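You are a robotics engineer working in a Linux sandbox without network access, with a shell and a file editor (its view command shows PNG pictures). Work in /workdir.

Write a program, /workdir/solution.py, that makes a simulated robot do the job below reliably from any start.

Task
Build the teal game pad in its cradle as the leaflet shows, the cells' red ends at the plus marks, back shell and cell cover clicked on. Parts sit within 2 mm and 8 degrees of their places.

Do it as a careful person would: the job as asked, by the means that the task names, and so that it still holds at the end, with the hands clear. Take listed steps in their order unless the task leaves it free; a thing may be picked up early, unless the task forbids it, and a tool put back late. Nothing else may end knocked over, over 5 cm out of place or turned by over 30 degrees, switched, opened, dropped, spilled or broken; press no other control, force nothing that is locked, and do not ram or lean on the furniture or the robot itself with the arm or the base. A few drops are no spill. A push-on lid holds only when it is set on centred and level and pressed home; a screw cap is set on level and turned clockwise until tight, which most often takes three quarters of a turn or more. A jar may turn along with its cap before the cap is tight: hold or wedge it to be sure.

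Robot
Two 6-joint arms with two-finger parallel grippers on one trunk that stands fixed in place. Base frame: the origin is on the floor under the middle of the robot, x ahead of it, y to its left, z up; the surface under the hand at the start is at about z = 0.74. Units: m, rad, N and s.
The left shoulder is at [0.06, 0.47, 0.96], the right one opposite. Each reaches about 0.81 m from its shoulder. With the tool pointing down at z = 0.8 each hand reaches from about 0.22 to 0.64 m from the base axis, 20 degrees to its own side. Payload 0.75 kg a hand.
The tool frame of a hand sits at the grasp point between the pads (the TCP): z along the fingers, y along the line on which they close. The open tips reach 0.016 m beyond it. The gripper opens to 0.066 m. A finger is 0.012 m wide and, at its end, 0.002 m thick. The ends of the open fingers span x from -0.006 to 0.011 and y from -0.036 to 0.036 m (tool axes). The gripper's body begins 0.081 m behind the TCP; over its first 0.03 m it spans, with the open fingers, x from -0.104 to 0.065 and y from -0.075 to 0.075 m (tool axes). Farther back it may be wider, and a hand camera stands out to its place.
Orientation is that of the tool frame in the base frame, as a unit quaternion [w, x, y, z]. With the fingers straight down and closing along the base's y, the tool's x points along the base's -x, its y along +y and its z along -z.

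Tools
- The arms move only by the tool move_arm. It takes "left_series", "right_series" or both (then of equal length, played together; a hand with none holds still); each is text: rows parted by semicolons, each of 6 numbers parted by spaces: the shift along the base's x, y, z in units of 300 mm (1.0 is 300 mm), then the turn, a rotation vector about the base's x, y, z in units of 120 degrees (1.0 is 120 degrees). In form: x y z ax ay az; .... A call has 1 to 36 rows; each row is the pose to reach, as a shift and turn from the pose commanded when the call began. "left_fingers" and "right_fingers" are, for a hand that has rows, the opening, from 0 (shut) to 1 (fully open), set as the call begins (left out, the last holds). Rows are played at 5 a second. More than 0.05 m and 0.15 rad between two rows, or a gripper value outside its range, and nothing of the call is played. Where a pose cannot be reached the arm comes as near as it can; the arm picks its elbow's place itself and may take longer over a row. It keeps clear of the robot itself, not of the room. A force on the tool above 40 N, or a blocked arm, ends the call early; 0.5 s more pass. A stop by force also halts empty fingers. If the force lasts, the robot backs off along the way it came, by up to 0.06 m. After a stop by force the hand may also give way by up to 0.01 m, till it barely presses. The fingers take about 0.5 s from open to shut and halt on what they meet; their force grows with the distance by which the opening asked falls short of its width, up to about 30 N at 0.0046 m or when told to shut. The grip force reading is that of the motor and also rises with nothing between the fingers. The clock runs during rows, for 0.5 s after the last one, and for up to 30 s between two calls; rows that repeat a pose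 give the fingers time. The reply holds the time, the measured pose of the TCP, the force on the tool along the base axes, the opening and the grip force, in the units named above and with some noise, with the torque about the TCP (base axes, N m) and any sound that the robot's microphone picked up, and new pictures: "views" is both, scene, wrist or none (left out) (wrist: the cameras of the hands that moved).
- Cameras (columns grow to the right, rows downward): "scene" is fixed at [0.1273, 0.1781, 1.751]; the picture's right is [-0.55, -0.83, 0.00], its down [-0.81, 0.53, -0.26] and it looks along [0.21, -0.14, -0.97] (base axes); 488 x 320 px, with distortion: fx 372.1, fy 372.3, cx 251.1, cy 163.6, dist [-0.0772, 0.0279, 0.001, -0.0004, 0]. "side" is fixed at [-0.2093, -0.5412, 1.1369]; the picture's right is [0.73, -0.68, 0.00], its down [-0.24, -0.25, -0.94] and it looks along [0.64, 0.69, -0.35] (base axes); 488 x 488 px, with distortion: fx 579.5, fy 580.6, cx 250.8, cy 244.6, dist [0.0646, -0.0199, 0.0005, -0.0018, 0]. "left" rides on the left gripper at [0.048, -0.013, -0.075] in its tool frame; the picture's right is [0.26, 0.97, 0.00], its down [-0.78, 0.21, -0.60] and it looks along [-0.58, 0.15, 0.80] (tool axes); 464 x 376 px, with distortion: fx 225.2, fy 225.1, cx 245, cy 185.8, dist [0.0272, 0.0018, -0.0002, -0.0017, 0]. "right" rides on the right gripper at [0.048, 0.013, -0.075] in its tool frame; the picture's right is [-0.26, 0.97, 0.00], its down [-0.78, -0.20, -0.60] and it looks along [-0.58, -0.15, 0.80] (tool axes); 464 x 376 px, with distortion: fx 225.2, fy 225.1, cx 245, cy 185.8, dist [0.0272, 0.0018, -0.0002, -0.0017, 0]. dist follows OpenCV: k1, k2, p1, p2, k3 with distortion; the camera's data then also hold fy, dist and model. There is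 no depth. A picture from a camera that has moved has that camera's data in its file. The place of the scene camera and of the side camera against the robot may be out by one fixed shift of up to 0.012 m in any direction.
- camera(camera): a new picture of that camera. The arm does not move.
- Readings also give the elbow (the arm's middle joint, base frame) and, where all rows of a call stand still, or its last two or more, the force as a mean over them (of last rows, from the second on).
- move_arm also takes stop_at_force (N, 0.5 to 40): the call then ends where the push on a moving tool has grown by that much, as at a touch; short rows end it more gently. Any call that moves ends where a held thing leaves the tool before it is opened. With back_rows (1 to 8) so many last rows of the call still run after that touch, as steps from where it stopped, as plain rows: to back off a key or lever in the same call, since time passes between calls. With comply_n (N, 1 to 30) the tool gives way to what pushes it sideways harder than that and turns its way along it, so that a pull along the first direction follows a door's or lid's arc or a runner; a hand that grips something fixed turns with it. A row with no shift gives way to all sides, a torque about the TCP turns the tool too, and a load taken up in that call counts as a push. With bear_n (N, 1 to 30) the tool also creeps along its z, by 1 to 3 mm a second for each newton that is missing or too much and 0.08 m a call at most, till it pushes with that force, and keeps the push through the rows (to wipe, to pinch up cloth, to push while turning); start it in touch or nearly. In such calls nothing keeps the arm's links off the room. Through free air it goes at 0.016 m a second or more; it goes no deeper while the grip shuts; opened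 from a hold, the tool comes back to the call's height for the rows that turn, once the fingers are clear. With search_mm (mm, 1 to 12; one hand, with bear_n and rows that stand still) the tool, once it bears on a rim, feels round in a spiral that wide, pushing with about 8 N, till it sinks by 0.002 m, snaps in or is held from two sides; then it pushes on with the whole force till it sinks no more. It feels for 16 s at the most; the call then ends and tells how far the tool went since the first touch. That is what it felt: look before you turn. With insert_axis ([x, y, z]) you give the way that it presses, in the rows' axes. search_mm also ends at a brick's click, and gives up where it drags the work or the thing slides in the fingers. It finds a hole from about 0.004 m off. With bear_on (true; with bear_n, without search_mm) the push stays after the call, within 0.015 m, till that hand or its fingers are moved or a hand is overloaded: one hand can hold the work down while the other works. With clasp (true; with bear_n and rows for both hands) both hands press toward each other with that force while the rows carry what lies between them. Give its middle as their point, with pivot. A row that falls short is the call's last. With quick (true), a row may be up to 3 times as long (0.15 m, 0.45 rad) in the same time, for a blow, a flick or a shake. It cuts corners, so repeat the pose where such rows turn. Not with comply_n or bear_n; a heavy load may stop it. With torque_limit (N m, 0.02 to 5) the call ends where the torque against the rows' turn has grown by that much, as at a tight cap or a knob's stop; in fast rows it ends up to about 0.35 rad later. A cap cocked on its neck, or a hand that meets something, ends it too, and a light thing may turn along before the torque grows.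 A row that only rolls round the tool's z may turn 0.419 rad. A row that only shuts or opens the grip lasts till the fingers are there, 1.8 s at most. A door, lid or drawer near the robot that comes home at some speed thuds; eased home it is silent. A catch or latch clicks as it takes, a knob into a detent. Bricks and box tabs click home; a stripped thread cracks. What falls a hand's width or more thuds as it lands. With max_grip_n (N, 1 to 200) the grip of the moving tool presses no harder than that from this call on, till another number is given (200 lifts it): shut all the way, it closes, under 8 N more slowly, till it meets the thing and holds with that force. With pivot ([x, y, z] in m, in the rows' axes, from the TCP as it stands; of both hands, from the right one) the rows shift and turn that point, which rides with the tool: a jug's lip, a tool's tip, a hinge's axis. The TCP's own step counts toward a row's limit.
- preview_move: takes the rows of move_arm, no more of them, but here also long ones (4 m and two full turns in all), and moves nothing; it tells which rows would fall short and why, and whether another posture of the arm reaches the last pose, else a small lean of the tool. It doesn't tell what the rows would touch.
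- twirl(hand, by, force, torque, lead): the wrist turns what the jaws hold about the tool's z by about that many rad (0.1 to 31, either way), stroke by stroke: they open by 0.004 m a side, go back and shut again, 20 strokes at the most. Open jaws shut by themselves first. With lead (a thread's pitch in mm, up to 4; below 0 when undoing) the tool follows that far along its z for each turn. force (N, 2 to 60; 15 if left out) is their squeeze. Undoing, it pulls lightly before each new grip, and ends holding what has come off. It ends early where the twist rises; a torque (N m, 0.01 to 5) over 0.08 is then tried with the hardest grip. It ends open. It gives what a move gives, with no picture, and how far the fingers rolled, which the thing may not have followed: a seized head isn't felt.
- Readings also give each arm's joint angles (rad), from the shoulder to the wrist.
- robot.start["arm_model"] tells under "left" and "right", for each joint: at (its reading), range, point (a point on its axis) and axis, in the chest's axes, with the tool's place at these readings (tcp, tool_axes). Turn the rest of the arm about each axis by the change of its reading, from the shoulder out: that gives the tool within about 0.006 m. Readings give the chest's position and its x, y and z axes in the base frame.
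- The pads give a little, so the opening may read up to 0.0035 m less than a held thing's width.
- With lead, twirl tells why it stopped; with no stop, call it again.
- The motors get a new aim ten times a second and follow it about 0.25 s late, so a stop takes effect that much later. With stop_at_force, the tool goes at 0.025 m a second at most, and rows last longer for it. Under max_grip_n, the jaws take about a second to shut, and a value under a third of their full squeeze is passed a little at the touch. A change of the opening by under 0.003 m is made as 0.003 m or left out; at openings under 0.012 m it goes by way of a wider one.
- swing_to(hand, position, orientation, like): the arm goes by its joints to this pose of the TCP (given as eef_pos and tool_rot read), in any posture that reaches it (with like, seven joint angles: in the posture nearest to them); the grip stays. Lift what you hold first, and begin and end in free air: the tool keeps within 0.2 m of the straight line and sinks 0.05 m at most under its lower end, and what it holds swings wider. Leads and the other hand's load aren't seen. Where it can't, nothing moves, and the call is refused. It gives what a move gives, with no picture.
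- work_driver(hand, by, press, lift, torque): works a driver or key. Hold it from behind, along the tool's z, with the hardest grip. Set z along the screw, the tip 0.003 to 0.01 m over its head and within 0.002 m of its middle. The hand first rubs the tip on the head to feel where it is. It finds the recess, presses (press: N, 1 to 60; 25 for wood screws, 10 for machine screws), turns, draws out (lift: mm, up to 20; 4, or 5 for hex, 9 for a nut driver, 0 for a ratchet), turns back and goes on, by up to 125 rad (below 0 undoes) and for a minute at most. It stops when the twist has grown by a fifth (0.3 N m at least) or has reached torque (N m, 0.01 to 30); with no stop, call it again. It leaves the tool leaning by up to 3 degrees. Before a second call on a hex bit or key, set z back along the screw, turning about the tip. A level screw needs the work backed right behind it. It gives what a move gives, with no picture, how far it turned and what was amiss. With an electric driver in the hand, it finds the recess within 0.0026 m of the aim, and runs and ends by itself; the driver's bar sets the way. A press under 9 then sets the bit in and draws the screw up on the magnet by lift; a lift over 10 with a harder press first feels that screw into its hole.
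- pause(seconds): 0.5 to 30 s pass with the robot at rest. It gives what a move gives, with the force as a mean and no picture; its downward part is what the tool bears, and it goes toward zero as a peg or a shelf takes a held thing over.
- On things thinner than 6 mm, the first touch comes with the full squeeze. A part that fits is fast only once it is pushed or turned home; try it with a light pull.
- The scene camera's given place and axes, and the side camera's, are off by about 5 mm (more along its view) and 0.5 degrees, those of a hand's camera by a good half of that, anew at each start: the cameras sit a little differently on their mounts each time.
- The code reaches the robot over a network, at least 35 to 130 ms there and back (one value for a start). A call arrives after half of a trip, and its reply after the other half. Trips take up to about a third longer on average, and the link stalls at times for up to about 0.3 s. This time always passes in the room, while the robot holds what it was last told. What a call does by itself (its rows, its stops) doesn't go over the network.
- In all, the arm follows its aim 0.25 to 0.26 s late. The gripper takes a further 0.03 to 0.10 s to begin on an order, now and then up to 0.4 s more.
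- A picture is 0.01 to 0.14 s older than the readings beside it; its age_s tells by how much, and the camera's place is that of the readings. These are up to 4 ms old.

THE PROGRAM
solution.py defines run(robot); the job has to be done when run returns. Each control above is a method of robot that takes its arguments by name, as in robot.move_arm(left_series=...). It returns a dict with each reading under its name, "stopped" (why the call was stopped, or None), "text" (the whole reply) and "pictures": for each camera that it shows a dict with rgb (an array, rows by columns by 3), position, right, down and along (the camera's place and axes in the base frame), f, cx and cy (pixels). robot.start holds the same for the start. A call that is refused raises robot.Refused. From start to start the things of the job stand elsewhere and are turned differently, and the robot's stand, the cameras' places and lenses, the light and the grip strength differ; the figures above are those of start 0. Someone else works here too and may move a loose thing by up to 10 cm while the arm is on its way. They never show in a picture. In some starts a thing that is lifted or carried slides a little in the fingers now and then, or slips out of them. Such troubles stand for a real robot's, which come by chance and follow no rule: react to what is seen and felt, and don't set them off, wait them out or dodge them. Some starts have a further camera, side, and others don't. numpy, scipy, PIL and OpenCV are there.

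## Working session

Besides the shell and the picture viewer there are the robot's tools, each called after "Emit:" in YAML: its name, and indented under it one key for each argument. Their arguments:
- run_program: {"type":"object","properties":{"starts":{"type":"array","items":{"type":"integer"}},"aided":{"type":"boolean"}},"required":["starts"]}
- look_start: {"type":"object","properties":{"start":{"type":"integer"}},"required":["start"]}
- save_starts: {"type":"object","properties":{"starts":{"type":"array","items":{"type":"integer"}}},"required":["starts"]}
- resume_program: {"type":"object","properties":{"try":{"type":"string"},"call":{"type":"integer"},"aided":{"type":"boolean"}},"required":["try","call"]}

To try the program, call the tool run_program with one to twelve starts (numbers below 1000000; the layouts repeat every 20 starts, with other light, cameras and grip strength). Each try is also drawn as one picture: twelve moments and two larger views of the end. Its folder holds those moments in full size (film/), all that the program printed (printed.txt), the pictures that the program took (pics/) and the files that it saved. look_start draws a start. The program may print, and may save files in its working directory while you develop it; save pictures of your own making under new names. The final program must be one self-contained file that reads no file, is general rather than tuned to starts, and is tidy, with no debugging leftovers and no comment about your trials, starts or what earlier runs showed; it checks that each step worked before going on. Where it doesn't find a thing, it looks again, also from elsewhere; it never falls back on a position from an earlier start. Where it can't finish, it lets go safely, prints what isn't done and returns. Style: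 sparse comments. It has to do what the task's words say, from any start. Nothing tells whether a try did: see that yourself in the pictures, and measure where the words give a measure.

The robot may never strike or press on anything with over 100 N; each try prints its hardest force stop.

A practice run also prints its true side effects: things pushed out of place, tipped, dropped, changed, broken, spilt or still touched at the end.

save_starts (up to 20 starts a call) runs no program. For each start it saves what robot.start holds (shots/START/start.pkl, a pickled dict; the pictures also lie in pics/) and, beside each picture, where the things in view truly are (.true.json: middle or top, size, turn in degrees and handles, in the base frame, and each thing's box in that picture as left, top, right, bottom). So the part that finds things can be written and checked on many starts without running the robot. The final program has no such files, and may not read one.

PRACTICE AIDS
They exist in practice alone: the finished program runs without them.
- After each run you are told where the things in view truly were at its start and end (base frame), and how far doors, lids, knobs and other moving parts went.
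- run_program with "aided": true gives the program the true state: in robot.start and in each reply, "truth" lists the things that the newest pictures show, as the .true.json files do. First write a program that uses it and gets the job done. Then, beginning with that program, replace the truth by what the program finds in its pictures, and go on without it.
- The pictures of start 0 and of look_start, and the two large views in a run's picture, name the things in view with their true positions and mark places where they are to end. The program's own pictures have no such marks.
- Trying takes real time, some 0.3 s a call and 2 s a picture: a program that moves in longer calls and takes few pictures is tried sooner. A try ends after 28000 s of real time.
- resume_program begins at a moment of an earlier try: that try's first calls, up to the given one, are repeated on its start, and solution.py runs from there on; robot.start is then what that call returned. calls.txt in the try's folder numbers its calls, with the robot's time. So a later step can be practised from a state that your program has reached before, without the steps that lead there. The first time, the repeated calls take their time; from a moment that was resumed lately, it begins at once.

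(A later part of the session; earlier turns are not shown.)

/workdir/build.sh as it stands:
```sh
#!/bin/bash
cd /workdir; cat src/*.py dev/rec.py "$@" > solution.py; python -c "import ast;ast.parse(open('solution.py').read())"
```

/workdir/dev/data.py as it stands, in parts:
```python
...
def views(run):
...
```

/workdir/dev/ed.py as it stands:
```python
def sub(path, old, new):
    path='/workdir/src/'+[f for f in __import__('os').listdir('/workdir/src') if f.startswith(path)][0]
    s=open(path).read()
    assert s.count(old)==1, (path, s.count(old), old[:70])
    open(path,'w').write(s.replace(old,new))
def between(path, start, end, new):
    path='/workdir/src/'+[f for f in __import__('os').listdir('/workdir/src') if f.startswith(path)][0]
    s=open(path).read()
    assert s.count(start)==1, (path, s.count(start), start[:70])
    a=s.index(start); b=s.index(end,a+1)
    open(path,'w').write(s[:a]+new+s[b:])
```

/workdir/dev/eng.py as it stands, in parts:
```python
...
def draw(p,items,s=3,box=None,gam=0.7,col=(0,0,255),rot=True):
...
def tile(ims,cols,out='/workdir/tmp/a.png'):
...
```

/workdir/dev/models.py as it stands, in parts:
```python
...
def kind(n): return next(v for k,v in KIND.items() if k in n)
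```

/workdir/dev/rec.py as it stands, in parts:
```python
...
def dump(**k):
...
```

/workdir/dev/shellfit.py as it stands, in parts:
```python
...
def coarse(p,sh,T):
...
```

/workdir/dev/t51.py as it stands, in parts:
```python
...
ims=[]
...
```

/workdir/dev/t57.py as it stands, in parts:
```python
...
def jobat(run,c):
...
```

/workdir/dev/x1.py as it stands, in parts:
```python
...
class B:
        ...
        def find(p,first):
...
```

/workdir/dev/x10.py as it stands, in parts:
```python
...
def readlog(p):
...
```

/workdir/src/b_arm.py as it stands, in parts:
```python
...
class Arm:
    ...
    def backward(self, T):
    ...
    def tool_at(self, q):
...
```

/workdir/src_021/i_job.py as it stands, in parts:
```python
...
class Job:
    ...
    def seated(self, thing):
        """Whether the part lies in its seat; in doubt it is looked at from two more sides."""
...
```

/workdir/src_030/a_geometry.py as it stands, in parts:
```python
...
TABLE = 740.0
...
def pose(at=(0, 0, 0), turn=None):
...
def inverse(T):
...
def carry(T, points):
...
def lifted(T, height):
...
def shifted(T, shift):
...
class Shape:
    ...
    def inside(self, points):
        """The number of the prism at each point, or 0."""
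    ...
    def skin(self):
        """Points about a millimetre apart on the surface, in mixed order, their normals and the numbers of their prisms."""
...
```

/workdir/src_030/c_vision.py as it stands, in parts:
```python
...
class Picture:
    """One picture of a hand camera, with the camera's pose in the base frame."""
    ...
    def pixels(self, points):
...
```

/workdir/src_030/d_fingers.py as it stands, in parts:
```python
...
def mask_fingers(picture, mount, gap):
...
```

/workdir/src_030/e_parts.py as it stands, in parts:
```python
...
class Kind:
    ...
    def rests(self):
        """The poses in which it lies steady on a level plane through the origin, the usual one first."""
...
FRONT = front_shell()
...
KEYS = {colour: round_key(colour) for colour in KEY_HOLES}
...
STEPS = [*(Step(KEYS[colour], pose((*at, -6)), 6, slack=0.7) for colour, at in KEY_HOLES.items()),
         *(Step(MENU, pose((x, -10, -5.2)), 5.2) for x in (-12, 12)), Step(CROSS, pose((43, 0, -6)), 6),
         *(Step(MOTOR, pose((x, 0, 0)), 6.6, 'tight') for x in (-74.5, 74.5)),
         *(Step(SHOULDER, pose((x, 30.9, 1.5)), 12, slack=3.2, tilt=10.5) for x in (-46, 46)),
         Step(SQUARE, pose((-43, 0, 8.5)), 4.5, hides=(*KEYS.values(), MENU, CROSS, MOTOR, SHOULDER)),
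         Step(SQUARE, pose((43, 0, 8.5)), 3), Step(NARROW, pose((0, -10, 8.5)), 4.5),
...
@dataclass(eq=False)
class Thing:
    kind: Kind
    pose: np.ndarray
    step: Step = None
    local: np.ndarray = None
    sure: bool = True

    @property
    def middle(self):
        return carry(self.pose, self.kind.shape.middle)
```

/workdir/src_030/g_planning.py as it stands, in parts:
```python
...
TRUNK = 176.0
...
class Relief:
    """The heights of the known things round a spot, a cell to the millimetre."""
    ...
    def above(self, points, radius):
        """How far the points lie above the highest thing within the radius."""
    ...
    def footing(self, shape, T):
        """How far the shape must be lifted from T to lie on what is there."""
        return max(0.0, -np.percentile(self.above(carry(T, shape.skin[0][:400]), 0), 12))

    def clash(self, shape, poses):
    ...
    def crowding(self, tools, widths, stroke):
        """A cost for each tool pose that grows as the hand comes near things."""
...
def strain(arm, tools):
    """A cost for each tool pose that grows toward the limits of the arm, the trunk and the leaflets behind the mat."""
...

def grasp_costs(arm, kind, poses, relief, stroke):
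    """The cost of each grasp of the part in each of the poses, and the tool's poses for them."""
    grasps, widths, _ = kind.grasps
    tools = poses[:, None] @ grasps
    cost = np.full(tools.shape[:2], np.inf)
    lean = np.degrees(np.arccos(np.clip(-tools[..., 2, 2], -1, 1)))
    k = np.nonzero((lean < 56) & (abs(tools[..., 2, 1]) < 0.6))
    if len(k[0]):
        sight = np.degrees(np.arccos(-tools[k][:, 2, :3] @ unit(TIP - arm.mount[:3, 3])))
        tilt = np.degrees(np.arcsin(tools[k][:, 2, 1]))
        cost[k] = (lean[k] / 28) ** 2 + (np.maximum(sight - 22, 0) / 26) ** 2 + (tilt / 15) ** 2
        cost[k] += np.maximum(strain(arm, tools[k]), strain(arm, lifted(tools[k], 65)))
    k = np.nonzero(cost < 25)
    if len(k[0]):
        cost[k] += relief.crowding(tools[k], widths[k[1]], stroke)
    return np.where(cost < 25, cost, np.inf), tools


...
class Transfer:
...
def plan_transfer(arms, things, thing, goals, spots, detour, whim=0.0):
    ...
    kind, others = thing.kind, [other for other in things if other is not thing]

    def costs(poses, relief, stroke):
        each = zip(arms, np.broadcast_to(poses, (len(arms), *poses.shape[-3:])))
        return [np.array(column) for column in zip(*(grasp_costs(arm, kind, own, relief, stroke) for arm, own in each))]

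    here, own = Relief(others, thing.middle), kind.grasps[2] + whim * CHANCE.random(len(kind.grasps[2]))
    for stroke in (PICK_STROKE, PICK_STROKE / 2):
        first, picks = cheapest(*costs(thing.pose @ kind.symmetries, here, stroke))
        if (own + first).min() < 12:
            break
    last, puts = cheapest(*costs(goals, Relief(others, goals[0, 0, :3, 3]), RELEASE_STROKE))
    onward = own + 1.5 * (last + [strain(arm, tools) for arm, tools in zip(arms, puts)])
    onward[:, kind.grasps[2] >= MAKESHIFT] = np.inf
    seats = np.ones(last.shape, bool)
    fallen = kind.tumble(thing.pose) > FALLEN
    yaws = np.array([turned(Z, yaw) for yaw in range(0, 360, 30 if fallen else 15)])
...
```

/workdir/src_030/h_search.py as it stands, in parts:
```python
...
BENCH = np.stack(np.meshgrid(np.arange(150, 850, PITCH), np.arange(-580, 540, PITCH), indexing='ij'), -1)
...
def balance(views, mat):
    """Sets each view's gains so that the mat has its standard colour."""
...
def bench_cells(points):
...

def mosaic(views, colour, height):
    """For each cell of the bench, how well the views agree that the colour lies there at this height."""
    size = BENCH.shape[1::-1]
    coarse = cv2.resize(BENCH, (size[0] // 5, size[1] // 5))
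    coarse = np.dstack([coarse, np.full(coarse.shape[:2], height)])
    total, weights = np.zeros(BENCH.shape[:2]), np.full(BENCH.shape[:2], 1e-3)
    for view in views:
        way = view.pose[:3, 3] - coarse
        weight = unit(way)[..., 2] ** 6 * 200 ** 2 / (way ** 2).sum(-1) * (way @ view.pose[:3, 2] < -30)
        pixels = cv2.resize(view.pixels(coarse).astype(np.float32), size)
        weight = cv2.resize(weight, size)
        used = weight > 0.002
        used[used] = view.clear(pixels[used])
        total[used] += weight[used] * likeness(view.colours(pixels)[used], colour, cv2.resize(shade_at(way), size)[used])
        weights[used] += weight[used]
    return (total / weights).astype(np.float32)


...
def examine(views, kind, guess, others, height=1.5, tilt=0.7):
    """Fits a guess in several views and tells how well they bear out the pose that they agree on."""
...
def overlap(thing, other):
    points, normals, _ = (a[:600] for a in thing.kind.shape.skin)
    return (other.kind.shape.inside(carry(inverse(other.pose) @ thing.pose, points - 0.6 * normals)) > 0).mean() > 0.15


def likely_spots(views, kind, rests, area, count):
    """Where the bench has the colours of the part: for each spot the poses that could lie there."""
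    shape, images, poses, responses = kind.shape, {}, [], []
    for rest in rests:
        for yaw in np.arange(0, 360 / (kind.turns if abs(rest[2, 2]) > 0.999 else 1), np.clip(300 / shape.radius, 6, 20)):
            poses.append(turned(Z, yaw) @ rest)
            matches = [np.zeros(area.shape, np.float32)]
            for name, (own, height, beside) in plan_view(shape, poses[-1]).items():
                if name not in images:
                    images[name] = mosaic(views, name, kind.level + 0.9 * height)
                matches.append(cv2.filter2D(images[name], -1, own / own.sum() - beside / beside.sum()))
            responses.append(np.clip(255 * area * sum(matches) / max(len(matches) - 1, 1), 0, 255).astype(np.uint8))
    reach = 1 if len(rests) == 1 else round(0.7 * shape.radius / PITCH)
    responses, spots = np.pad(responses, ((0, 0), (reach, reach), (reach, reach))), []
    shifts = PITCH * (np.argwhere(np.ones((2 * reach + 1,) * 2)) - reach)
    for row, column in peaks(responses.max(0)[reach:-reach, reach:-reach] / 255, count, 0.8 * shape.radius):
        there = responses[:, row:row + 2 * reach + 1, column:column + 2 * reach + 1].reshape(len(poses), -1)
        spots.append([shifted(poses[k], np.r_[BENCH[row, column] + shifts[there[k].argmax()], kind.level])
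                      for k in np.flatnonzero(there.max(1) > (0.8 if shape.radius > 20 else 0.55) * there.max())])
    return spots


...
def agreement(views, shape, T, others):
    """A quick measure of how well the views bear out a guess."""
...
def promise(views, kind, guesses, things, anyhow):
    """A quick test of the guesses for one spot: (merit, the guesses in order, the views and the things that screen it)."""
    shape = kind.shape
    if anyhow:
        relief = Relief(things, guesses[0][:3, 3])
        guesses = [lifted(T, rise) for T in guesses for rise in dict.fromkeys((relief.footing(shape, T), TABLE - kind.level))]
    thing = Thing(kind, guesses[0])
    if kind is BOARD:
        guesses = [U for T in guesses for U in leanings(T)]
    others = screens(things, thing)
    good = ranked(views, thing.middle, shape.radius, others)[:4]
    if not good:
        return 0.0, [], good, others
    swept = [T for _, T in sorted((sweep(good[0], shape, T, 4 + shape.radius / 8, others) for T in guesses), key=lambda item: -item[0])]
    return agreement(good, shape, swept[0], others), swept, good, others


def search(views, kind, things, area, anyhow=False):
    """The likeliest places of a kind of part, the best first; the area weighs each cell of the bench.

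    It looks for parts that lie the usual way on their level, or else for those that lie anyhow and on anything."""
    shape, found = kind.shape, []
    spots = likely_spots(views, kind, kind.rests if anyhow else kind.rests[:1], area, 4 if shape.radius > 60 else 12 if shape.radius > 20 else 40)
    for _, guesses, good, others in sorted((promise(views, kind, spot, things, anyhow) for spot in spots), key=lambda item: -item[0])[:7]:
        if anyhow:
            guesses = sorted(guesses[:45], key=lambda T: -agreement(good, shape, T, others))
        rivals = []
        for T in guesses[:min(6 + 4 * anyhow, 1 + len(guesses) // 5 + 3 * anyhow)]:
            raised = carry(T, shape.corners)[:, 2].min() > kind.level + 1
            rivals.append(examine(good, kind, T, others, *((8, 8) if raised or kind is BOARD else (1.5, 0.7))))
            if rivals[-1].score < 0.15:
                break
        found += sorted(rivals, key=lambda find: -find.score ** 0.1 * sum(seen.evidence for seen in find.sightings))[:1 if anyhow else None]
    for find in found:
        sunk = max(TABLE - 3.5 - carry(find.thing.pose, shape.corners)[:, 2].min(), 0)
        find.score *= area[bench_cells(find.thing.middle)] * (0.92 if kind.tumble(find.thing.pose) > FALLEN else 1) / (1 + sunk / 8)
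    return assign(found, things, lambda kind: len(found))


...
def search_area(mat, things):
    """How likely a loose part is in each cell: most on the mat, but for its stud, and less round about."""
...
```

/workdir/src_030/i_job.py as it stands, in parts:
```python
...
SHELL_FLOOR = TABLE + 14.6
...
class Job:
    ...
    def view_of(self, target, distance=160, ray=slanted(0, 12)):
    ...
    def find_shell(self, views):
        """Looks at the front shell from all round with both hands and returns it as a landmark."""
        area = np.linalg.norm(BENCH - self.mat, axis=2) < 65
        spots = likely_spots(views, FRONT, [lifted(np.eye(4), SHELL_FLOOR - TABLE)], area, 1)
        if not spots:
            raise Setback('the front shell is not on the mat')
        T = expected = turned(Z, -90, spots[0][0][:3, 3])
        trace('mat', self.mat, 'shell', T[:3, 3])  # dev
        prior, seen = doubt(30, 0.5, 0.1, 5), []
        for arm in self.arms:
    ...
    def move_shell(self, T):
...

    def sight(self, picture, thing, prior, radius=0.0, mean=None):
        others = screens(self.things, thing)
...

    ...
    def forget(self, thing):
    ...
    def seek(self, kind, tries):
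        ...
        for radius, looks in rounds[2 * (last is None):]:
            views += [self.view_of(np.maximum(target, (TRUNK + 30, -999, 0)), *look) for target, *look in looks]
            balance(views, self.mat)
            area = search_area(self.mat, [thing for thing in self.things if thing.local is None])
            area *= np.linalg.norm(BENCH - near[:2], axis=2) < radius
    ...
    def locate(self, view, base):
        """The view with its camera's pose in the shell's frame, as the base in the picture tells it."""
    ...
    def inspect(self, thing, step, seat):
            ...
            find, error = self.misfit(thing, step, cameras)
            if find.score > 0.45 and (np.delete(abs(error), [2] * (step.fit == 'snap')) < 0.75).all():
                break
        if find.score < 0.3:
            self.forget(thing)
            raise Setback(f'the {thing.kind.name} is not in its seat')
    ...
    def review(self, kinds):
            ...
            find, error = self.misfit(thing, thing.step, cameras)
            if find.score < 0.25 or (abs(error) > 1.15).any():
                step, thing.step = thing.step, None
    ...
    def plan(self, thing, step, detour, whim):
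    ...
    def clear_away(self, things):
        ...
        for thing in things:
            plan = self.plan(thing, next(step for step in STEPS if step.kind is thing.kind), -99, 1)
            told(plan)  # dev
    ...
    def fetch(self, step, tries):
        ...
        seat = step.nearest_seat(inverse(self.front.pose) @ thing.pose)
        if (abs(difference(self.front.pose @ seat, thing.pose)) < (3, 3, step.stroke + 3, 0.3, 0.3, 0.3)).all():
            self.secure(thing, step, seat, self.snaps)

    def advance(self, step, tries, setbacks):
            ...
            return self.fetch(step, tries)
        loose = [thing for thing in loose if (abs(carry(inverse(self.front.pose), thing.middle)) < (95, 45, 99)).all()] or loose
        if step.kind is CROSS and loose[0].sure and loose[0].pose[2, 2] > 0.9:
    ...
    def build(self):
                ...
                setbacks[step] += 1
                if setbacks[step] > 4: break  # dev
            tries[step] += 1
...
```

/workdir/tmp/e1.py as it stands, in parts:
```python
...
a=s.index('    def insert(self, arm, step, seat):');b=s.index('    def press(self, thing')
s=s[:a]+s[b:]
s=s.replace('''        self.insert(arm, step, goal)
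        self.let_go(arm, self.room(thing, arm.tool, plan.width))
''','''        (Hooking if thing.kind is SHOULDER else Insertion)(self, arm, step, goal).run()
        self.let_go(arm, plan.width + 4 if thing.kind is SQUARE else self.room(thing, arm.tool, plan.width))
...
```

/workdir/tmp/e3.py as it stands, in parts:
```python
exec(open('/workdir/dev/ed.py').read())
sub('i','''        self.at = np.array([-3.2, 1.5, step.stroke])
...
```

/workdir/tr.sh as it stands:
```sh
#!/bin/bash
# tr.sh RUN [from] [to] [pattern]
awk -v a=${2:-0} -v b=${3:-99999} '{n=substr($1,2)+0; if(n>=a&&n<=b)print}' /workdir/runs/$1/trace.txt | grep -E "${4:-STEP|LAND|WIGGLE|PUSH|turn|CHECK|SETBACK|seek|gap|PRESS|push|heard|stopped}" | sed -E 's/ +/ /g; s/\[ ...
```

```bash
cd /workdir && python - <<'E'
exec(open('dev/ed.py').read())
sub('e',"""class Thing:
    kind: Kind
    pose: np.ndarray
    step: Step = None
    local: np.ndarray = None
    sure: bool = True
""","""class Thing:
    \"\"\"A part with its pose, which is also kept in the shell's frame once it is there, and the least score at which it passes as seated.\"\"\"
    kind: Kind
    pose: np.ndarray
    step: Step = None
    local: np.ndarray = None
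    sure: bool = True
    least: float = 0.47
""")
sub('h',"""    points, normals, _ = (a[:600] for a in thing.kind.shape.skin)
    return (other.kind.shape.inside(carry(inverse(other.pose) @ thing.pose, points - 0.6 * normals)) > 0).mean() > 0.15
""","""    points, normals, _ = (a[:600] for a in thing.kind.shape.skin)
    T = inverse(other.pose) @ lifted(thing.pose, 2.5 * (other.kind is FRONT))
    return (other.kind.shape.inside(carry(T, points - 0.6 * normals)) > 0).mean() > 0.15
""")
sub('i',"""            views += [self.view_of(np.maximum(target, (TRUNK + 30, -999, 0)), *look) for target, *look in looks]
            balance(views, self.mat)
""","""            for target, *look in looks:
                views.append(self.view_of(np.maximum(target, (TRUNK + 30, -999, 0)), *look))
                if self.in_shell(target):
                    views[-1].pose = self.surveyed @ self.locate(views[-1], FRONT)[1]
            self.move_shell(self.surveyed)
            balance(views, self.mat)
""")
sub('i',"""    def sight(self, picture, thing, prior, radius=0.0, mean=None):""","""    def in_shell(self, point):
        return (abs(carry(inverse(self.front.pose), point)[:2]) < (95, 45)).all()

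    def sight(self, picture, thing, prior, radius=0.0, mean=None):""")
sub('i',"""if (abs(carry(inverse(self.front.pose), thing.middle)) < (95, 45, 99)).all()] or loose""","""if self.in_shell(thing.middle)] or loose""")
sub('i',"""        if find.score < 0.3:
            self.forget(thing)""","""        if find.score < thing.least:
            self.forget(thing)""")
sub('i',"if find.score > 0.45 and (np.delete(abs(error)","if find.score > 0.5 and (np.delete(abs(error)")
sub('i',"if find.score < 0.25 or (abs(error) > 1.15).any():","if find.score < thing.least or (abs(error) > 1.15).any():")
sub('i',"""0.3, 0.3, 0.3)).all():
            self.secure""","""0.3, 0.3, 0.3)).all():
            thing.least = 0.3
            self.secure""")
E
./build.sh
```

```text
(no output)
```

Emit:
resume_program:
  try: "030_start614"
  call: 437

```text
start 614: the program ran to its end; ended at 2257 s after 249 calls; force stops 0; side effects: none; picture: runs/035_start614/film.png
truly, at the start (base frame, m): orange round key middle [0.492, -0.125, 0.747], turned -23.0 degrees; purple round key middle [0.339, -0.126, 0.747], turned 25.0 degrees; white round key middle [0.424, -0.211, 0.747], turned -45.0 degrees; pink round key middle [0.408, -0.295, 0.747], turned -7.0 degrees; cross key middle [0.604, -0.277, 0.749], turned -133.0 degrees; menu key middle [0.347, 0.085, 0.747], turned 119.0 degrees; menu key middle [0.536, -0.121, 0.747], turned -68.0 degrees; shoulder key middle [0.606, -0.121, 0.747], turned -6.0 degrees; rumble motor middle [0.406, 0.015, 0.752], turned 179.0 degrees; shoulder key middle [0.465, -0.215, 0.747], turned 58.0 degrees; rumble motor middle [0.664, -0.126, 0.752], turned 65.0 degrees; square contact pad middle [0.559, 0.323, 0.756],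 turned -94.0 degrees; square contact pad middle [0.554, 0.257, 0.756], turned -94.0 degrees; narrow contact pad middle [0.551, 0.205, 0.756], turned -4.0 degrees; circuit board middle [0.645, 0.252, 0.758], turned 47.0 degrees; pad cell middle [0.423, 0.086, 0.747], turned 40.0 degrees
truly, at the end (base frame, m): orange round key middle [0.541, 0.09, 0.76], turned -40.0 degrees; purple round key middle [0.527, 0.065, 0.762], turned 7.0 degrees; white round key middle [0.511, 0.088, 0.756], turned 103.0 degrees; pink round key middle [0.525, 0.103, 0.756], turned 69.0 degrees; cross key middle [0.525, 0.002, 0.758], turned 0.0 degrees; menu key middle [0.515, 0.057, 0.757], turned -89.0 degrees; menu key middle [0.516, 0.033, 0.757], turned -90.0 degrees; shoulder key middle [0.557, 0.0, 0.764], turned -90.0 degrees; rumble motor middle [0.526, 0.12, 0.767], turned 104.0 degrees; shoulder key middle [0.557, 0.092, 0.764], turned -90.0 degrees; rumble motor middle [0.525, -0.029, 0.768], turned 92.0 degrees; square contact pad middle [0.559, 0.323, 0.756], turned -94.0 degrees; square contact pad middle [0.554, 0.257, 0.756], turned -94.0 degrees; narrow contact pad middle [0.551, 0.205, 0.756], turned -4.0 degrees; circuit board middle [0.442, 0.274, 0.746], turned 151.0 degrees; pad cell middle [0.423, 0.086, 0.747], turned 40.0 degrees
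square pad: the orange key is not in its seat
orange key: no orange key is to be seen
orange key: no orange key is to be seen
orange key: the orange key cannot be reached
orange key: the orange key cannot be reached
orange key: no orange key is to be seen
Not done: orange key, square pad, square pad, narrow pad, board, cell, cell, back shell, cover
real 926 cpu 296 sim 2255.1 MB 737
```

```bash
cd /workdir; W=200 ./tr.sh 035_start614 437 999 'STEP|CHECK|SETBACK|seek|REVIEW'
```

```text
[437] REVIEW
[447] CHECK cross key 0.68 [0.24 0.11 -0.53 0.31 -0.29 0.] [0.75, 0.75, 0.72, 0.65, 0.77]
[447] CHECK orange key 0.44 [0.13 -1.07 0.6 0.58 3.44 0.03] [0.51, 0.4, 0.42, 0.39, 0.49]
[450] CHECK orange key 0.36 [0.19 -0.52 3.55 0.34 5.04 0.03] [0.3, 0.5, 0.37]
[452] CHECK orange key 0.39 [-1.59 1.9 2.46 -0.17 -4.12 -0.01] [0.33, 0.47, 0.37, 0.43, 0.4]
[452] SETBACK the orange key is not in its seat
[455] seek orange key 60 0.41@[544. 81. 754.] up-1.00
[461] seek orange key 170 0.39@[545. 82. 755.] up-0.99
[478] seek orange key 999 0.39@[545. 82. 755.] up-0.99
[478] STEP orange key left 32.3 relay lean 29.82 40.29 [545.14 81.6 755.18] width 11.1 False at [0.65 0. 1.96]
[482] seek orange key 60 0.31@[546. 83. 765.] up-1.00
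[488] seek orange key 170 0.33@[546. 82. 767.] up-1.00
[505] seek orange key 999 0.33@[546. 82. 767.] up-1.00
[505] STEP orange key left 29.85 relay lean 45.03 50.66 [545.68 81.95 766.75] width 11.1 False at [0.3 0. 0.77]
[509] seek orange key 60
[515] seek orange key 170 0.32@[545. 83. 766.] up0.99
[532] seek orange key 999 0.22@[369. -418. 747.] up1.00
[532] STEP board left -93.44 relay lean 20.99 18.0 [653.31 244.42 758.79] width 56.2 True at [0. 2.13 6.34]
[550] SETBACK no orange key is to be seen
[567] seek orange key 999 0.30@[526. -53. 767.] up-0.29
[567] STEP orange key right 22.43 relay lean 47.1 50.0 [526.32 -53.42 766.64] width 15.1 False at [-1.82 0. 6.95]
[570] seek orange key 60 0.29@[531. -50. 764.] up0.06
[576] seek orange key 170 0.28@[531. -50. 764.] up0.06
[594] seek orange key 999 0.23@[370. -417. 748.] up0.32
[594] SETBACK no orange key is to be seen
[612] seek orange key 999 0.32@[526. -54. 768.] up-0.24
[612] STEP orange key right 21.96 relay lean 44.1 50.0 [525.91 -54.45 767.98] width 15.1 False at [2.6 0. 6.5]
[615] seek orange key 60
[621] seek orange key 170
[639] seek orange key 999 0.35@[543. 85. 757.] up0.32
[639] STEP orange key left inf seat lean 71.16 0.0 [543.35 84.82 757.] width 10.9 False at [0. 0. 9.]
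[643] seek orange key 60 0.18@[535. 126. 765.] up-0.27
[649] seek orange key 170 0.35@[546. 82. 754.] up-0.27
[649] STEP orange key left inf seat lean 105.56 0.0 [546.34 81.58 754.1] width 10.9 True at [0. 0. 9.]
[649] SETBACK the orange key cannot be reached
[652] seek orange key 60 0.20@[568. 57. 771.] up0.06
[658] seek orange key 170 0.55@[547. 83. 760.] up-0.22
[658] STEP orange key left inf seat lean 102.76 0.0 [547.12 83.45 759.8] width 10.9 True at [0. 0. 9.]
[658] SETBACK the orange key cannot be reached
[661] seek orange key 60 0.20@[563. 57. 754.] up-0.15
[667] seek orange key 170 0.27@[498. -19. 755.] up-0.26
[684] seek orange key 999 0.25@[554. 339. 747.] up-0.27
[684] SETBACK no orange key is to be seen
```

```bash
cd /workdir && cat > dev/t107.py <<'E'
exec(open('/workdir/dev/t57.py').read())
def trace(*a): pass
def shown(*a): pass
run='035_start614';job=jobat(run,452);L=readlog(run);A={a.side:a for a in job.arms}
def pic(c):
    cl=[l for l in L if l['what']=='call' and l['call']==c][0];side=next(iter(cl['reply']['pictures']));a=A[side]
    s=dict(cl['reply']['pictures'][side]);n=sum(1 for l in L if l['what']=='call' and l['call']<=c and side in (l['reply'].get('pictures') or {}))
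    files=sorted(glob.glob(f'/workdir/runs/{run}/pics/*_{side}.png'),key=lambda f:int(f.split('/')[-1].split('_')[0]))
    n-=0 if side in (L[0]['reply'].get('pictures') or {}) else 1
    s['rgb']=cv2.imread(files[n])[:,:,::-1].copy();p=Picture(s);p.gap=66;mask_fingers(p,a.mount,66);p.arm=a;p.q=a.backward(p.read@inverse(a.nominal_mount));p.pose=a.tool_at(p.q)@a.mount
    a.picture=p;p.pose=job.surveyed@job.locate(p,FRONT)[1];job.move_shell(job.surveyed)
    return p
kind=KEYS['orange'];near=job.last_seen[kind];ims=[]
for cs in ((453,454,455),(479,480,481)) if len(sys.argv)<2 else eval(sys.argv[1]):
  cs=[c for c in cs if [l for l in L if l['what']=='call' and l['call']==c][0]['reply'].get('pictures')]
  views=[pic(c) for c in cs];balance(views,job.mat)
  area=search_area(job.mat,[t for t in job.things if t.local is None]);area*=np.linalg.norm(BENCH-near[:2],axis=2)<60
  spots=likely_spots(views,kind,kind.rests,area,40);best=None
  for spot in spots[:2]:
    m,guesses,good,others=promise(views,kind,spot,job.things,True)
    print('spot',len(spot),Thing(kind,spot[0]).middle.round(),round(m,2),len(good),'front',job.front.pose[:3,3].round(1))
    guesses=sorted(guesses[:45],key=lambda T:-agreement(good,kind.shape,T,others))
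    for T in guesses[:10]:
        f=examine(good,kind,T,others,8,8)
        if best is None or f.score>best.score: best=f
        print('   ',Thing(kind,T).middle.round(),T[:3,2].round(2),'->',round(f.score,2),f.thing.middle.round(1),f.thing.pose[:3,2].round(2),[round(float(s.support),2) for s in f.sightings],[o.kind.name for o in job.things if overlap(f.thing,o)])
  for v in views:
    at=v.pixels(near);ims.append(draw(v,[(kind.shape,inverse(v.pose)@best.thing.pose)],5,np.r_[at-(32,32),at+(32,32)],.7))
tile(ims,3)
E
python dev/t107.py
```

```text
spot 38 [566. 130. 747.] 0.45 2 front [530.4  39.4 755.4]
    [565. 129. 748.] [-0.95  0.    0.32] -> 0.28 [564.8 128.9 747.8] [-0.97  0.04  0.25] [0.46, 0.24] ['cradle']
    [566. 127. 747.] [ 0.96  0.   -0.27] -> 0.21 [565.6 128.8 748.2] [ 0.94 -0.01 -0.34] [0.33, 0.21] ['cradle']
    [564. 130. 748.] [-0.89 -0.32  0.32] -> 0.25 [564.  130.9 746.7] [-0.91 -0.27  0.31] [0.36, 0.23] ['cradle']
    [566. 128. 759.] [ 0.96  0.   -0.27] -> 0.2 [565.5 128.3 754.4] [ 0.92 -0.04 -0.4 ] [0.28, 0.18] ['cradle']
    [565. 128. 759.] [-0.95  0.    0.32] -> 0.27 [564.8 128.4 754.5] [-0.95  0.07  0.32] [0.39, 0.21] ['cradle']
    [567. 132. 747.] [ 0.  0. -1.] -> 0.23 [565.9 131.  742.7] [ 0.05 -0.12 -0.99] [0.22, 0.31] ['cradle']
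    [564. 128. 748.] [-0.89  0.32  0.32] -> 0.24 [564.1 128.3 749.6] [-0.93  0.16  0.33] [0.35, 0.23] ['cradle']
    [566. 130. 747.] [ 0.9   0.33 -0.27] -> 0.24 [564.8 130.6 747.8] [ 0.88  0.28 -0.39] [0.3, 0.22] ['cradle']
    [567. 132. 747.] [0. 0. 1.] -> 0.22 [566.3 131.2 742.8] [-0.04  0.12  0.99] [0.24, 0.26] ['cradle']
    [565. 127. 759.] [-0.89  0.32  0.32] -> 0.22 [564.7 127.5 755.2] [-0.94  0.14  0.31] [0.34, 0.19] ['cradle']
spot 38 [548.  82. 747.] 0.6 3 front [530.4  39.4 755.4]
    [549.  80. 747.] [-0.48  0.83 -0.27] -> 0.29 [548.6  77.7 749.7] [-0.44  0.74 -0.5 ] [0.61, 0.64, 0.45] ['cradle']
    [547.  82. 747.] [ 0.74 -0.62 -0.27] -> 0.32 [544.   81.1 755.3] [ 0.71 -0.65 -0.25] [0.59, 0.27, 0.57] []
    [547.  82. 748.] [-0.73  0.61  0.32] -> 0.52 [548.2  79.9 745.9] [-0.68  0.69  0.27] [0.57, 0.38, 0.84] ['cradle']
    [548.  81. 747.] [ 0.48 -0.83 -0.27] -> 0.5 [550.   78.2 745.4] [ 0.64 -0.76 -0.14] [0.41, 0.46, 0.88] ['cradle']
    [550.  80. 748.] [ 0.73 -0.61  0.32] -> 0.4 [550.1  76.6 746.6] [ 0.6  -0.77  0.23] [0.41, 0.54, 0.61] ['cradle']
    [549.  80. 748.] [ 0.47 -0.82  0.32] -> 0.36 [546.8  80.  751.5] [ 0.52 -0.76  0.38] [0.47, 0.42, 0.66] []
    [547.  85. 748.] [ 0.16 -0.93  0.32] -> 0.24 [542.7  86.5 755.2] [ 0.32 -0.9   0.3 ] [0.43, 0.56, 0.4] []
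    [548.  81. 747.] [-0.74  0.62 -0.27] -> 0.47 [550.1  77.1 745.9] [-0.63  0.74 -0.23] [0.52, 0.64, 0.72] ['cradle']
    [549.  78. 748.] [-0.47  0.82  0.32] -> 0.33 [549.1  79.2 752.3] [-0.61  0.76  0.22] [0.39, 0.61, 0.79] []
    [545.  82. 756.] [ 0.  0. -1.] -> 0.41 [544.1  80.5 754.3] [ 0.02 -0.08 -1.  ] [0.49, 0.48, 0.36] []
spot 38 [562. 130. 747.] 0.41 1 front [530.4  39.4 755.4]
    [563. 129. 760.] [-0.95  0.    0.32] -> 0.21 [562.4 128.1 757.2] [-0.93  0.12  0.36] [0.27] ['cradle']
    [566. 127. 747.] [-0.96  0.   -0.27] -> 0.2 [566.2 128.1 748.8] [-0.99  0.02 -0.12] [0.32] ['cradle']
    [560. 130. 762.] [ 0.  0. -1.] -> 0.18 [559.2 129.6 764.1] [-0. -0. -1.] [0.25] []
    [563. 131. 760.] [-0.89 -0.32  0.32] -> 0.22 [561.5 131.  760.5] [-0.87 -0.26  0.42] [0.27] []
    [560. 129. 747.] [ 0.  0. -1.] -> 0.18 [559.8 128.3 748.5] [-0.04 -0.05 -1.  ] [0.25] ['cradle']
    [560. 132. 760.] [ 0.16 -0.93  0.32] -> 0.19 [559.6 132.4 760.8] [ 0.03 -0.95  0.3 ] [0.26] []
    [562. 129. 760.] [-0.89  0.32  0.32] -> 0.22 [561.  128.5 766.3] [-0.87  0.29  0.4 ] [0.28] []
    [565. 128. 747.] [ 0.96  0.   -0.27] -> 0.19 [564.2 127.6 753.9] [ 0.94 -0.15 -0.32] [0.26] ['cradle']
    [561. 129. 747.] [0. 0. 1.] -> 0.18 [559.9 128.4 749.8] [0.04 0.04 1.  ] [0.26] ['cradle']
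    [565. 129. 760.] [ 0.96  0.   -0.27] -> 0.2 [564.  127.9 757.5] [ 0.94 -0.14 -0.31] [0.26] ['cradle']
spot 38 [548.  82. 747.] 0.65 2 front [530.4  39.4 755.4]
    [551.  80. 748.] [-0.47 -0.82  0.32] -> 0.53 [552.2  78.7 746.2] [-0.53 -0.81  0.25] [0.73, 0.58] ['cradle']
    [551.  82. 747.] [ 0.48  0.83 -0.27] -> 0.57 [553.   79.4 746.1] [ 0.54  0.79 -0.29] [0.61, 0.56] ['cradle']
    [551.  79. 747.] [ 0.74 -0.62 -0.27] -> 0.38 [552.4  78.7 750.3] [ 0.76 -0.62 -0.21] [0.55, 0.86] ['front shell']
    [550.  78. 747.] [ 0.48 -0.83 -0.27] -> 0.47 [552.2  78.3 749.3] [ 0.63 -0.74 -0.24] [0.51, 0.87] ['front shell', 'cradle']
    [548.  84. 756.] [ 0.  0. -1.] -> 0.36 [547.3  83.5 761.6] [ 0.02 -0.11 -0.99] [0.44, 0.53] []
    [551.  79. 747.] [ 0.  0. -1.] -> 0.41 [550.   80.3 742.9] [ 0.03 -0.01 -1.  ] [0.49, 0.45] ['cradle']
    [550.  79. 747.] [0. 0. 1.] -> 0.43 [548.4  82.1 743.9] [-0.04  0.05  1.  ] [0.52, 0.63] ['cradle']
    [549.  78. 748.] [0.47 0.82 0.32] -> 0.38 [549.2  77.3 749.4] [0.58 0.73 0.35] [0.46, 0.58] ['front shell', 'cradle']
    [550.  79. 748.] [-0.47  0.82  0.32] -> 0.53 [551.4  78.  747.9] [-0.5   0.82  0.29] [0.68, 0.56] ['cradle']
    [548.  84. 758.] [0. 0. 1.] -> 0.42 [547.7  83.5 760.1] [-0.03  0.11  0.99] [0.43, 0.53] []
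```

View /workdir/tmp/a.png

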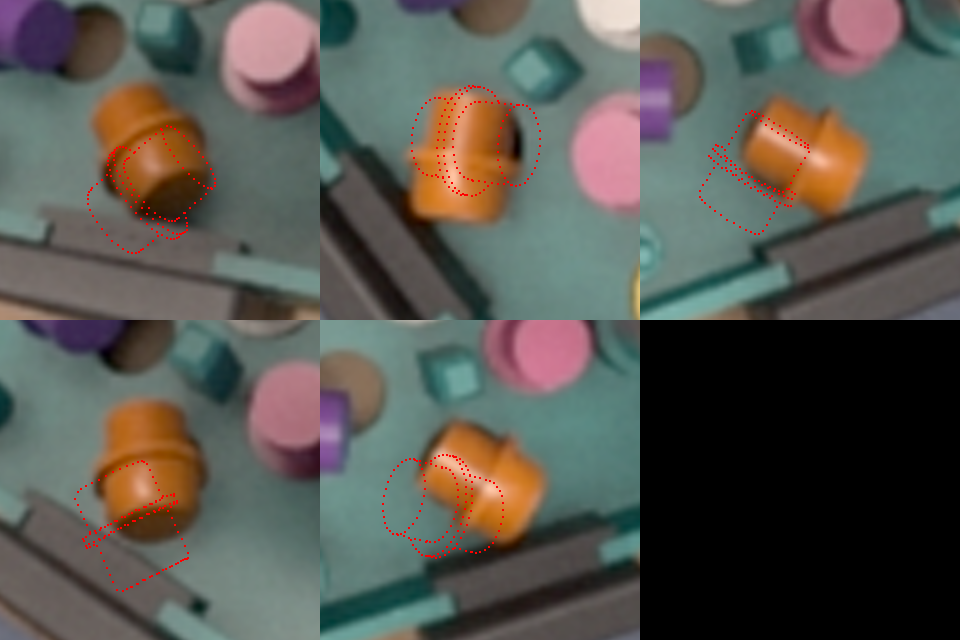

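```bash
cd /workdir && python - <<'E'
exec(open('dev/ed.py').read())
sub('h',"""    coarse = np.dstack([coarse, np.full(coarse.shape[:2], height)])
""","""    coarse = np.dstack([coarse, cv2.resize(height + np.zeros(BENCH.shape[:2]), coarse.shape[1::-1])])
""")
sub('h',"""def mosaic(views, colour, height):""","""def ground(things):
    \"\"\"For each cell of the bench, the height of what a part would lie on.\"\"\"
    heights = np.zeros(BENCH.shape[:2], np.uint8)
    for thing in things:
        points = carry(thing.pose, thing.kind.shape.skin[0])
        np.maximum.at(heights, bench_cells(points), np.maximum(points[:, 2] - TABLE, 0).round().astype(np.uint8))
    return TABLE + cv2.medianBlur(heights, 13)


def mosaic(views, colour, height):""")
sub('h',"def likely_spots(views, kind, rests, area, count):","def likely_spots(views, kind, rests, level, area, count):")
sub('h',"images[name] = mosaic(views, name, kind.level + 0.9 * height)","images[name] = mosaic(views, name, level + 0.9 * height)")
sub('h',"""        spots.append([shifted(poses[k], np.r_[BENCH[row, column] + shifts[there[k].argmax()], kind.level])
""","""        spots.append([shifted(poses[k], np.r_[BENCH[row, column] + shifts[there[k].argmax()], np.broadcast_to(level, area.shape)[row, column]])
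""")
sub('h',"""        guesses = [lifted(T, rise) for T in guesses for rise in dict.fromkeys((relief.footing(shape, T), TABLE - kind.level))]
""","""        guesses += [lifted(T, rise) for T in guesses if abs(rise := relief.footing(shape, T)) > 3]
""")
sub('g',"""        return max(0.0, -np.percentile(self.above(carry(T, shape.skin[0][:400]), 0), 12))
""","""        points = carry(T, shape.skin[0][:400])
        return max(TABLE - points[:, 2].min(), -np.percentile(self.above(points, 0), 12))
""")
sub('h',"""    spots = likely_spots(views, kind, kind.rests if anyhow else kind.rests[:1], area, 4 if shape.radius > 60 else 12 if shape.radius > 20 else 40)
""","""    rests, level = (kind.rests, ground(things)) if anyhow else (kind.rests[:1], kind.level)
    spots = likely_spots(views, kind, rests, level, area, 4 if shape.radius > 60 else 12 if shape.radius > 20 else 40)
""")
sub('i',"[lifted(np.eye(4), SHELL_FLOOR - TABLE)], area, 1)","[lifted(np.eye(4), SHELL_FLOOR - TABLE)], TABLE, area, 1)")
E
grep -n "footing\|likely_spots" src/*.py dev/det.py; sed -i 's/likely_spots(views,kind,kind.rests,area,40)/likely_spots(views,kind,kind.rests,ground(job.things),area,40)/; s/spots\[:2\]/spots[:3]/; s/guesses\[:10\]/guesses[:5]/' dev/t107.py; python dev/t107.py
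```

```text
src/g_planning.py:39:    def footing(self, shape, T):
src/h_search.py:178:def likely_spots(views, kind, rests, level, area, count):
src/h_search.py:224:        guesses += [lifted(T, rise) for T in guesses if abs(rise := relief.footing(shape, T)) > 3]
src/h_search.py:242:    spots = likely_spots(views, kind, rests, level, area, 4 if shape.radius > 60 else 12 if shape.radius > 20 else 40)
src/i_job.py:219:        spots = likely_spots(views, FRONT, [lifted(np.eye(4), SHELL_FLOOR - TABLE)], TABLE, area, 1)
spot 76 [546.  82. 762.] 0.53 3 front [530.4  39.4 755.4]
    [543.  83. 762.] [ 0.  0. -1.] -> 0.43 [544.6  81.6 755. ] [ 0.04  0.04 -1.  ] [0.47, 0.46, 0.47] []
    [544.  83. 762.] [0. 0. 1.] -> 0.33 [545.8  81.7 753.2] [-0.03 -0.01  1.  ] [0.43, 0.42, 0.48] []
    [544.  83. 752.] [ 0.  0. -1.] -> 0.42 [546.2  80.7 743.7] [-0.01  0.   -1.  ] [0.6, 0.41, 0.56] ['cradle']
    [544.  82. 752.] [0. 0. 1.] -> 0.49 [543.2  81.9 753.4] [0.04 0.01 1.  ] [0.44, 0.45, 0.4] []
    [545.  83. 762.] [-0.74 -0.62 -0.27] -> 0.65 [546.7  83.4 759.8] [-0.73 -0.65 -0.21] [0.67, 0.72, 0.67] []
spot 76 [564. 130. 752.] 0.44 2 front [530.4  39.4 755.4]
    [565. 128. 753.] [-0.95  0.    0.32] -> 0.26 [564.3 128.6 750.8] [-0.94  0.07  0.33] [0.39, 0.22] ['cradle']
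    [566. 128. 752.] [ 0.96  0.   -0.27] -> 0.22 [565.5 128.7 750.1] [ 0.94 -0.07 -0.34] [0.31, 0.22] ['cradle']
    [566. 128. 759.] [ 0.96  0.   -0.27] -> 0.2 [565.5 128.3 754.4] [ 0.92 -0.04 -0.4 ] [0.28, 0.18] ['cradle']
    [565. 130. 753.] [-0.89 -0.32  0.32] -> 0.28 [564.2 131.9 748.9] [-0.93 -0.13  0.33] [0.36, 0.22] ['cradle']
    [565. 128. 759.] [-0.95  0.    0.32] -> 0.27 [564.8 128.4 754.5] [-0.95  0.07  0.32] [0.39, 0.21] ['cradle']
spot 38 [508. 128. 764.] 0.18 3 front [530.4  39.4 755.4]
    [508. 129. 765.] [0.16 0.93 0.32] -> 0.17 [510.6 128.4 769.6] [0.26 0.87 0.42] [0.35, 0.2, 0.3] []
    [509. 130. 764.] [-0.17 -0.95 -0.27] -> 0.13 [510.6 127.6 762.8] [-0.19 -0.93 -0.3 ] [0.35, 0.31, 0.4] []
    [503. 126. 765.] [-0.89 -0.32  0.32] -> 0.15 [500.6 124.2 759.2] [-0.88 -0.29  0.37] [0.22, 0.37, 0.0] ['cradle']
    [510. 131. 764.] [0. 0. 1.] -> 0.15 [512.2 129.2 766.6] [-0.1  0.   1. ] [0.23, 0.17, 0.3] []
    [509. 129. 765.] [0.47 0.82 0.32] -> 0.12 [508.9 127.7 762.5] [0.38 0.9  0.22] [0.33, 0.28, 0.29] []
spot 76 [546.  82. 762.] 0.69 2 front [530.4  39.4 755.4]
    [546.  85. 762.] [0. 0. 1.] -> 0.25 [546.8  87.3 769.3] [-0.11 -0.02  0.99] [0.41, 0.27] []
    [546.  85. 762.] [ 0.  0. -1.] -> 0.25 [546.7  88.2 770.3] [ 0.1   0.03 -0.99] [0.4, 0.25] []
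    [549.  84. 752.] [ 0.  0. -1.] -> 0.41 [547.7  82.1 746.9] [-0.09 -0.05 -0.99] [0.64, 0.56] ['cradle']
    [549.  84. 752.] [0. 0. 1.] -> 0.38 [547.9  82.  747.8] [0.07 0.07 1.  ] [0.67, 0.55] ['cradle']
    [547.  82. 757.] [-0.74 -0.62 -0.27] -> 0.69 [546.8  83.5 759.6] [-0.74 -0.65 -0.19] [0.69, 0.72] []
spot 76 [562. 130. 752.] 0.39 1 front [530.4  39.4 755.4]
    [560. 130. 762.] [ 0.  0. -1.] -> 0.18 [559.2 129.6 764.1] [-0. -0. -1.] [0.25] []
    [563. 128. 759.] [-0.95  0.    0.32] -> 0.2 [562.4 128.1 756.7] [-0.92  0.12  0.37] [0.26] ['cradle']
    [560. 130. 752.] [ 0.  0. -1.] -> 0.21 [559.2 130.6 758.5] [-0.03  0.   -1.  ] [0.27] ['cradle']
    [563. 128. 760.] [-0.96  0.   -0.27] -> 0.16 [565.  128.6 760.9] [-0.98  0.04 -0.2 ] [0.23] []
    [560. 129. 752.] [0. 0. 1.] -> 0.23 [559.2 130.7 759.5] [0.04 0.01 1.  ] [0.29] ['cradle']
spot 56 [494.  54. 752.] 0.3 2 front [530.4  39.4 755.4]
    [498.  55. 752.] [ 0.9  -0.33 -0.27] -> 0.14 [499.2  54.8 749.3] [ 0.87 -0.32 -0.36] [0.13, 0.47] ['cradle']
    [499.  52. 752.] [ 0.96  0.   -0.27] -> 0.27 [498.6  50.9 750.5] [ 0.91 -0.   -0.41] [0.18, 0.78] []
    [497.  58. 753.] [-0.95  0.    0.32] -> 0.13 [500.5  56.6 754.8] [-0.9   0.03  0.43] [0.17, 0.51] ['front shell']
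    [497.  55. 753.] [-0.89  0.32  0.32] -> 0.22 [499.8  54.1 752.6] [-0.89  0.07  0.44] [0.19, 0.79] ['front shell']
    [498.  53. 752.] [ 0.9   0.33 -0.27] -> 0.06 [501.1  50.8 754.7] [ 0.82  0.47 -0.32] [0.14, 0.49] ['front shell']
```

```bash
cd /workdir && python - <<'E'
exec(open('dev/ed.py').read())
sub('g',"""        points = carry(T, shape.skin[0][:400])
        return max(TABLE - points[:, 2].min(), -np.percentile(self.above(points, 0), 12))
""","""        return -np.percentile(self.above(carry(T, shape.skin[0][:400]), 0), 12)
""")
sub('h',"if abs(rise := relief.footing(shape, T)) > 3]","if (rise := relief.footing(shape, T)) > 3]")
E
cat > dev/t108.py <<'E'
src=open('/workdir/dev/t107.py').read()
exec(src[:src.index("kind=KEYS['orange']")])
views=[pic(c) for c in (453,454,455)];balance(views,job.mat)
job.things=[t for t in job.things if t.kind not in (KEYS['purple'],KEYS['orange'])]
for name in ('orange','purple'):
    kind=KEYS[name];area=search_area(job.mat,[t for t in job.things if t.local is None]);area*=np.linalg.norm(BENCH-(540,70),axis=2)<60
    t0=time.time();fs=search(views,kind,job.things,area,True);print(name,[(round(f.score,2),f.thing.middle.round(1),f.thing.pose[:3,2].round(2)) for f in fs[:3]],time.time()-t0)
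    job.things.append(fs[0].thing)
pickle.dump([(t.kind.name,t.pose) for t in job.things[-2:]],open('/workdir/tmp/fallen.pkl','wb'))
for th in job.things[-2:]:
    kind=th.kind;rel=Relief([t for t in job.things if t is not th],th.middle);G,W,C=kind.grasps
    for arm in job.arms:
      for stroke in (5.5,4):
        tools=((th.pose@kind.symmetries)[:,None]@G).reshape(-1,4,4);w=np.tile(W,24);own=np.tile(C,24)
        lean=np.degrees(np.arccos(np.clip(-tools[:,2,2],-1,1)));k=np.flatnonzero((lean<56)&(abs(tools[:,2,1])<.6))
        s=np.maximum(strain(arm,tools[k]),strain(arm,lifted(tools[k],65)));k,s=k[np.isfinite(s)],s[np.isfinite(s)]
        c=rel.crowding(tools[k],w[k],stroke);tot=c+s+(lean[k]/28)**2+own[k]
        print(kind.name,arm.side,stroke,[(round(c[j],1),round(s[j],1),round(lean[k[j]]),round(np.degrees(np.arcsin(tools[k[j],2,1]))),w[k[j]],round(own[k[j]],1)) for j in np.argsort(tot)[:3]])
    p=job.plan(th,next(s for s in STEPS if s.kind is kind),3,0);print('plan',p.cost,p.arm.side,p.seats)
E
python dev/t108.py | sed 's/np.float64//g'
```

```text
orange [((0.6), array([546.7,  83.4, 759.8]), array([-0.73, -0.65, -0.21])), ((0.0), array([490.5,  31.1, 767.3]), array([ 0.98, -0.07, -0.18]))] 8.316080570220947
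purple [((0.61), array([531.7,  59.2, 760.9]), array([0.29, 0.92, 0.28]))] 1.9441494941711426
orange key left 5.5 [((40.8), (0.1), 33, 30, (10.9), (1.3)), ((40.8), (0.1), 33, 30, (10.9), (1.3)), ((40.6), (1.4), 23, 15, (10.9), (1.3))]
orange key left 4 [((24.9), (0.1), 19, -15, (15.1), (6.0)), ((24.9), (0.1), 19, -15, (15.1), (6.0)), ((30.9), (0.1), 16, 15, (15.1), (6.0))]
orange key right 5.5 [((41.6), (2.4), 48, 0, (10.9), (5.6)), ((41.6), (2.4), 48, 0, (10.9), (5.6)), ((43.2), (3.4), 48, 0, (15.1), (3.0))]
orange key right 4 [((41.6), (2.4), 48, 0, (10.9), (5.6)), ((41.6), (2.4), 48, 0, (10.9), (5.6)), ((43.2), (3.4), 48, 0, (15.1), (3.0))]
plan inf left True
purple key left 5.5 [((0.3), (0.2), 18, -12, (10.9), (5.6)), ((0.3), (0.2), 18, -12, (10.9), (5.6)), ((0.3), (0.2), 18, 12, (10.9), (5.6))]
purple key left 4 [((0.3), (0.2), 18, -12, (10.9), (5.6)), ((0.3), (0.2), 18, -12, (10.9), (5.6)), ((0.3), (0.2), 18, 12, (10.9), (5.6))]
purple key right 5.5 [((16.5), (3.8), 40, -2, (10.9), (4.2)), ((16.5), (3.8), 40, -2, (10.9), (4.2)), ((30.6), (1.6), 37, 12, (10.9), (3.2))]
purple key right 4 [((16.5), (3.8), 40, -2, (10.9), (4.2)), ((16.5), (3.8), 40, -2, (10.9), (4.2)), ((35.7), (1.6), 37, 12, (10.9), (3.2))]
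plan 20.551755586056125 left False
```

```bash
cd /workdir && python - <<'E'
exec(open('dev/ed.py').read())
sub('g',"""def grasp_costs(arm, kind, poses, relief, stroke):""","""def grasp_costs(arm, kind, poses, relief, stroke, limit=25):""")
sub('g',"    return np.where(cost < 25, cost, np.inf), tools","    return np.where(cost < limit, cost, np.inf), tools")
sub('g',"""    def costs(poses, relief, stroke):
        each = zip(arms, np.broadcast_to(poses, (len(arms), *poses.shape[-3:])))
        return [np.array(column) for column in zip(*(grasp_costs(arm, kind, own, relief, stroke) for arm, own in each))]
""","""    def costs(poses, *surroundings):
        each = zip(arms, np.broadcast_to(poses, (len(arms), *poses.shape[-3:])))
        return [np.array(column) for column in zip(*(grasp_costs(arm, kind, own, *surroundings) for arm, own in each))]
""")
sub('g',"costs(thing.pose @ kind.symmetries, here, stroke))","costs(thing.pose @ kind.symmetries, here, stroke, 25 + 22 * whim))")
sub('g',"""    A thing that has fallen over is stood up in one or more legs, and may be let go with a tilt.\"\"\"""","""    A thing that has fallen over is stood up in one or more legs, and may be let go with a tilt.
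    The whim varies the choice of grasp and admits more cramped ones.\"\"\"""")
sub('i',"if setbacks[step] > 4: break","if setbacks[step] > 8: break")
sub('i',"step.kind is thing.kind), -99, 1)","step.kind is thing.kind), -99, 0.5)")
E
./build.sh
```

```text
(no output)
```

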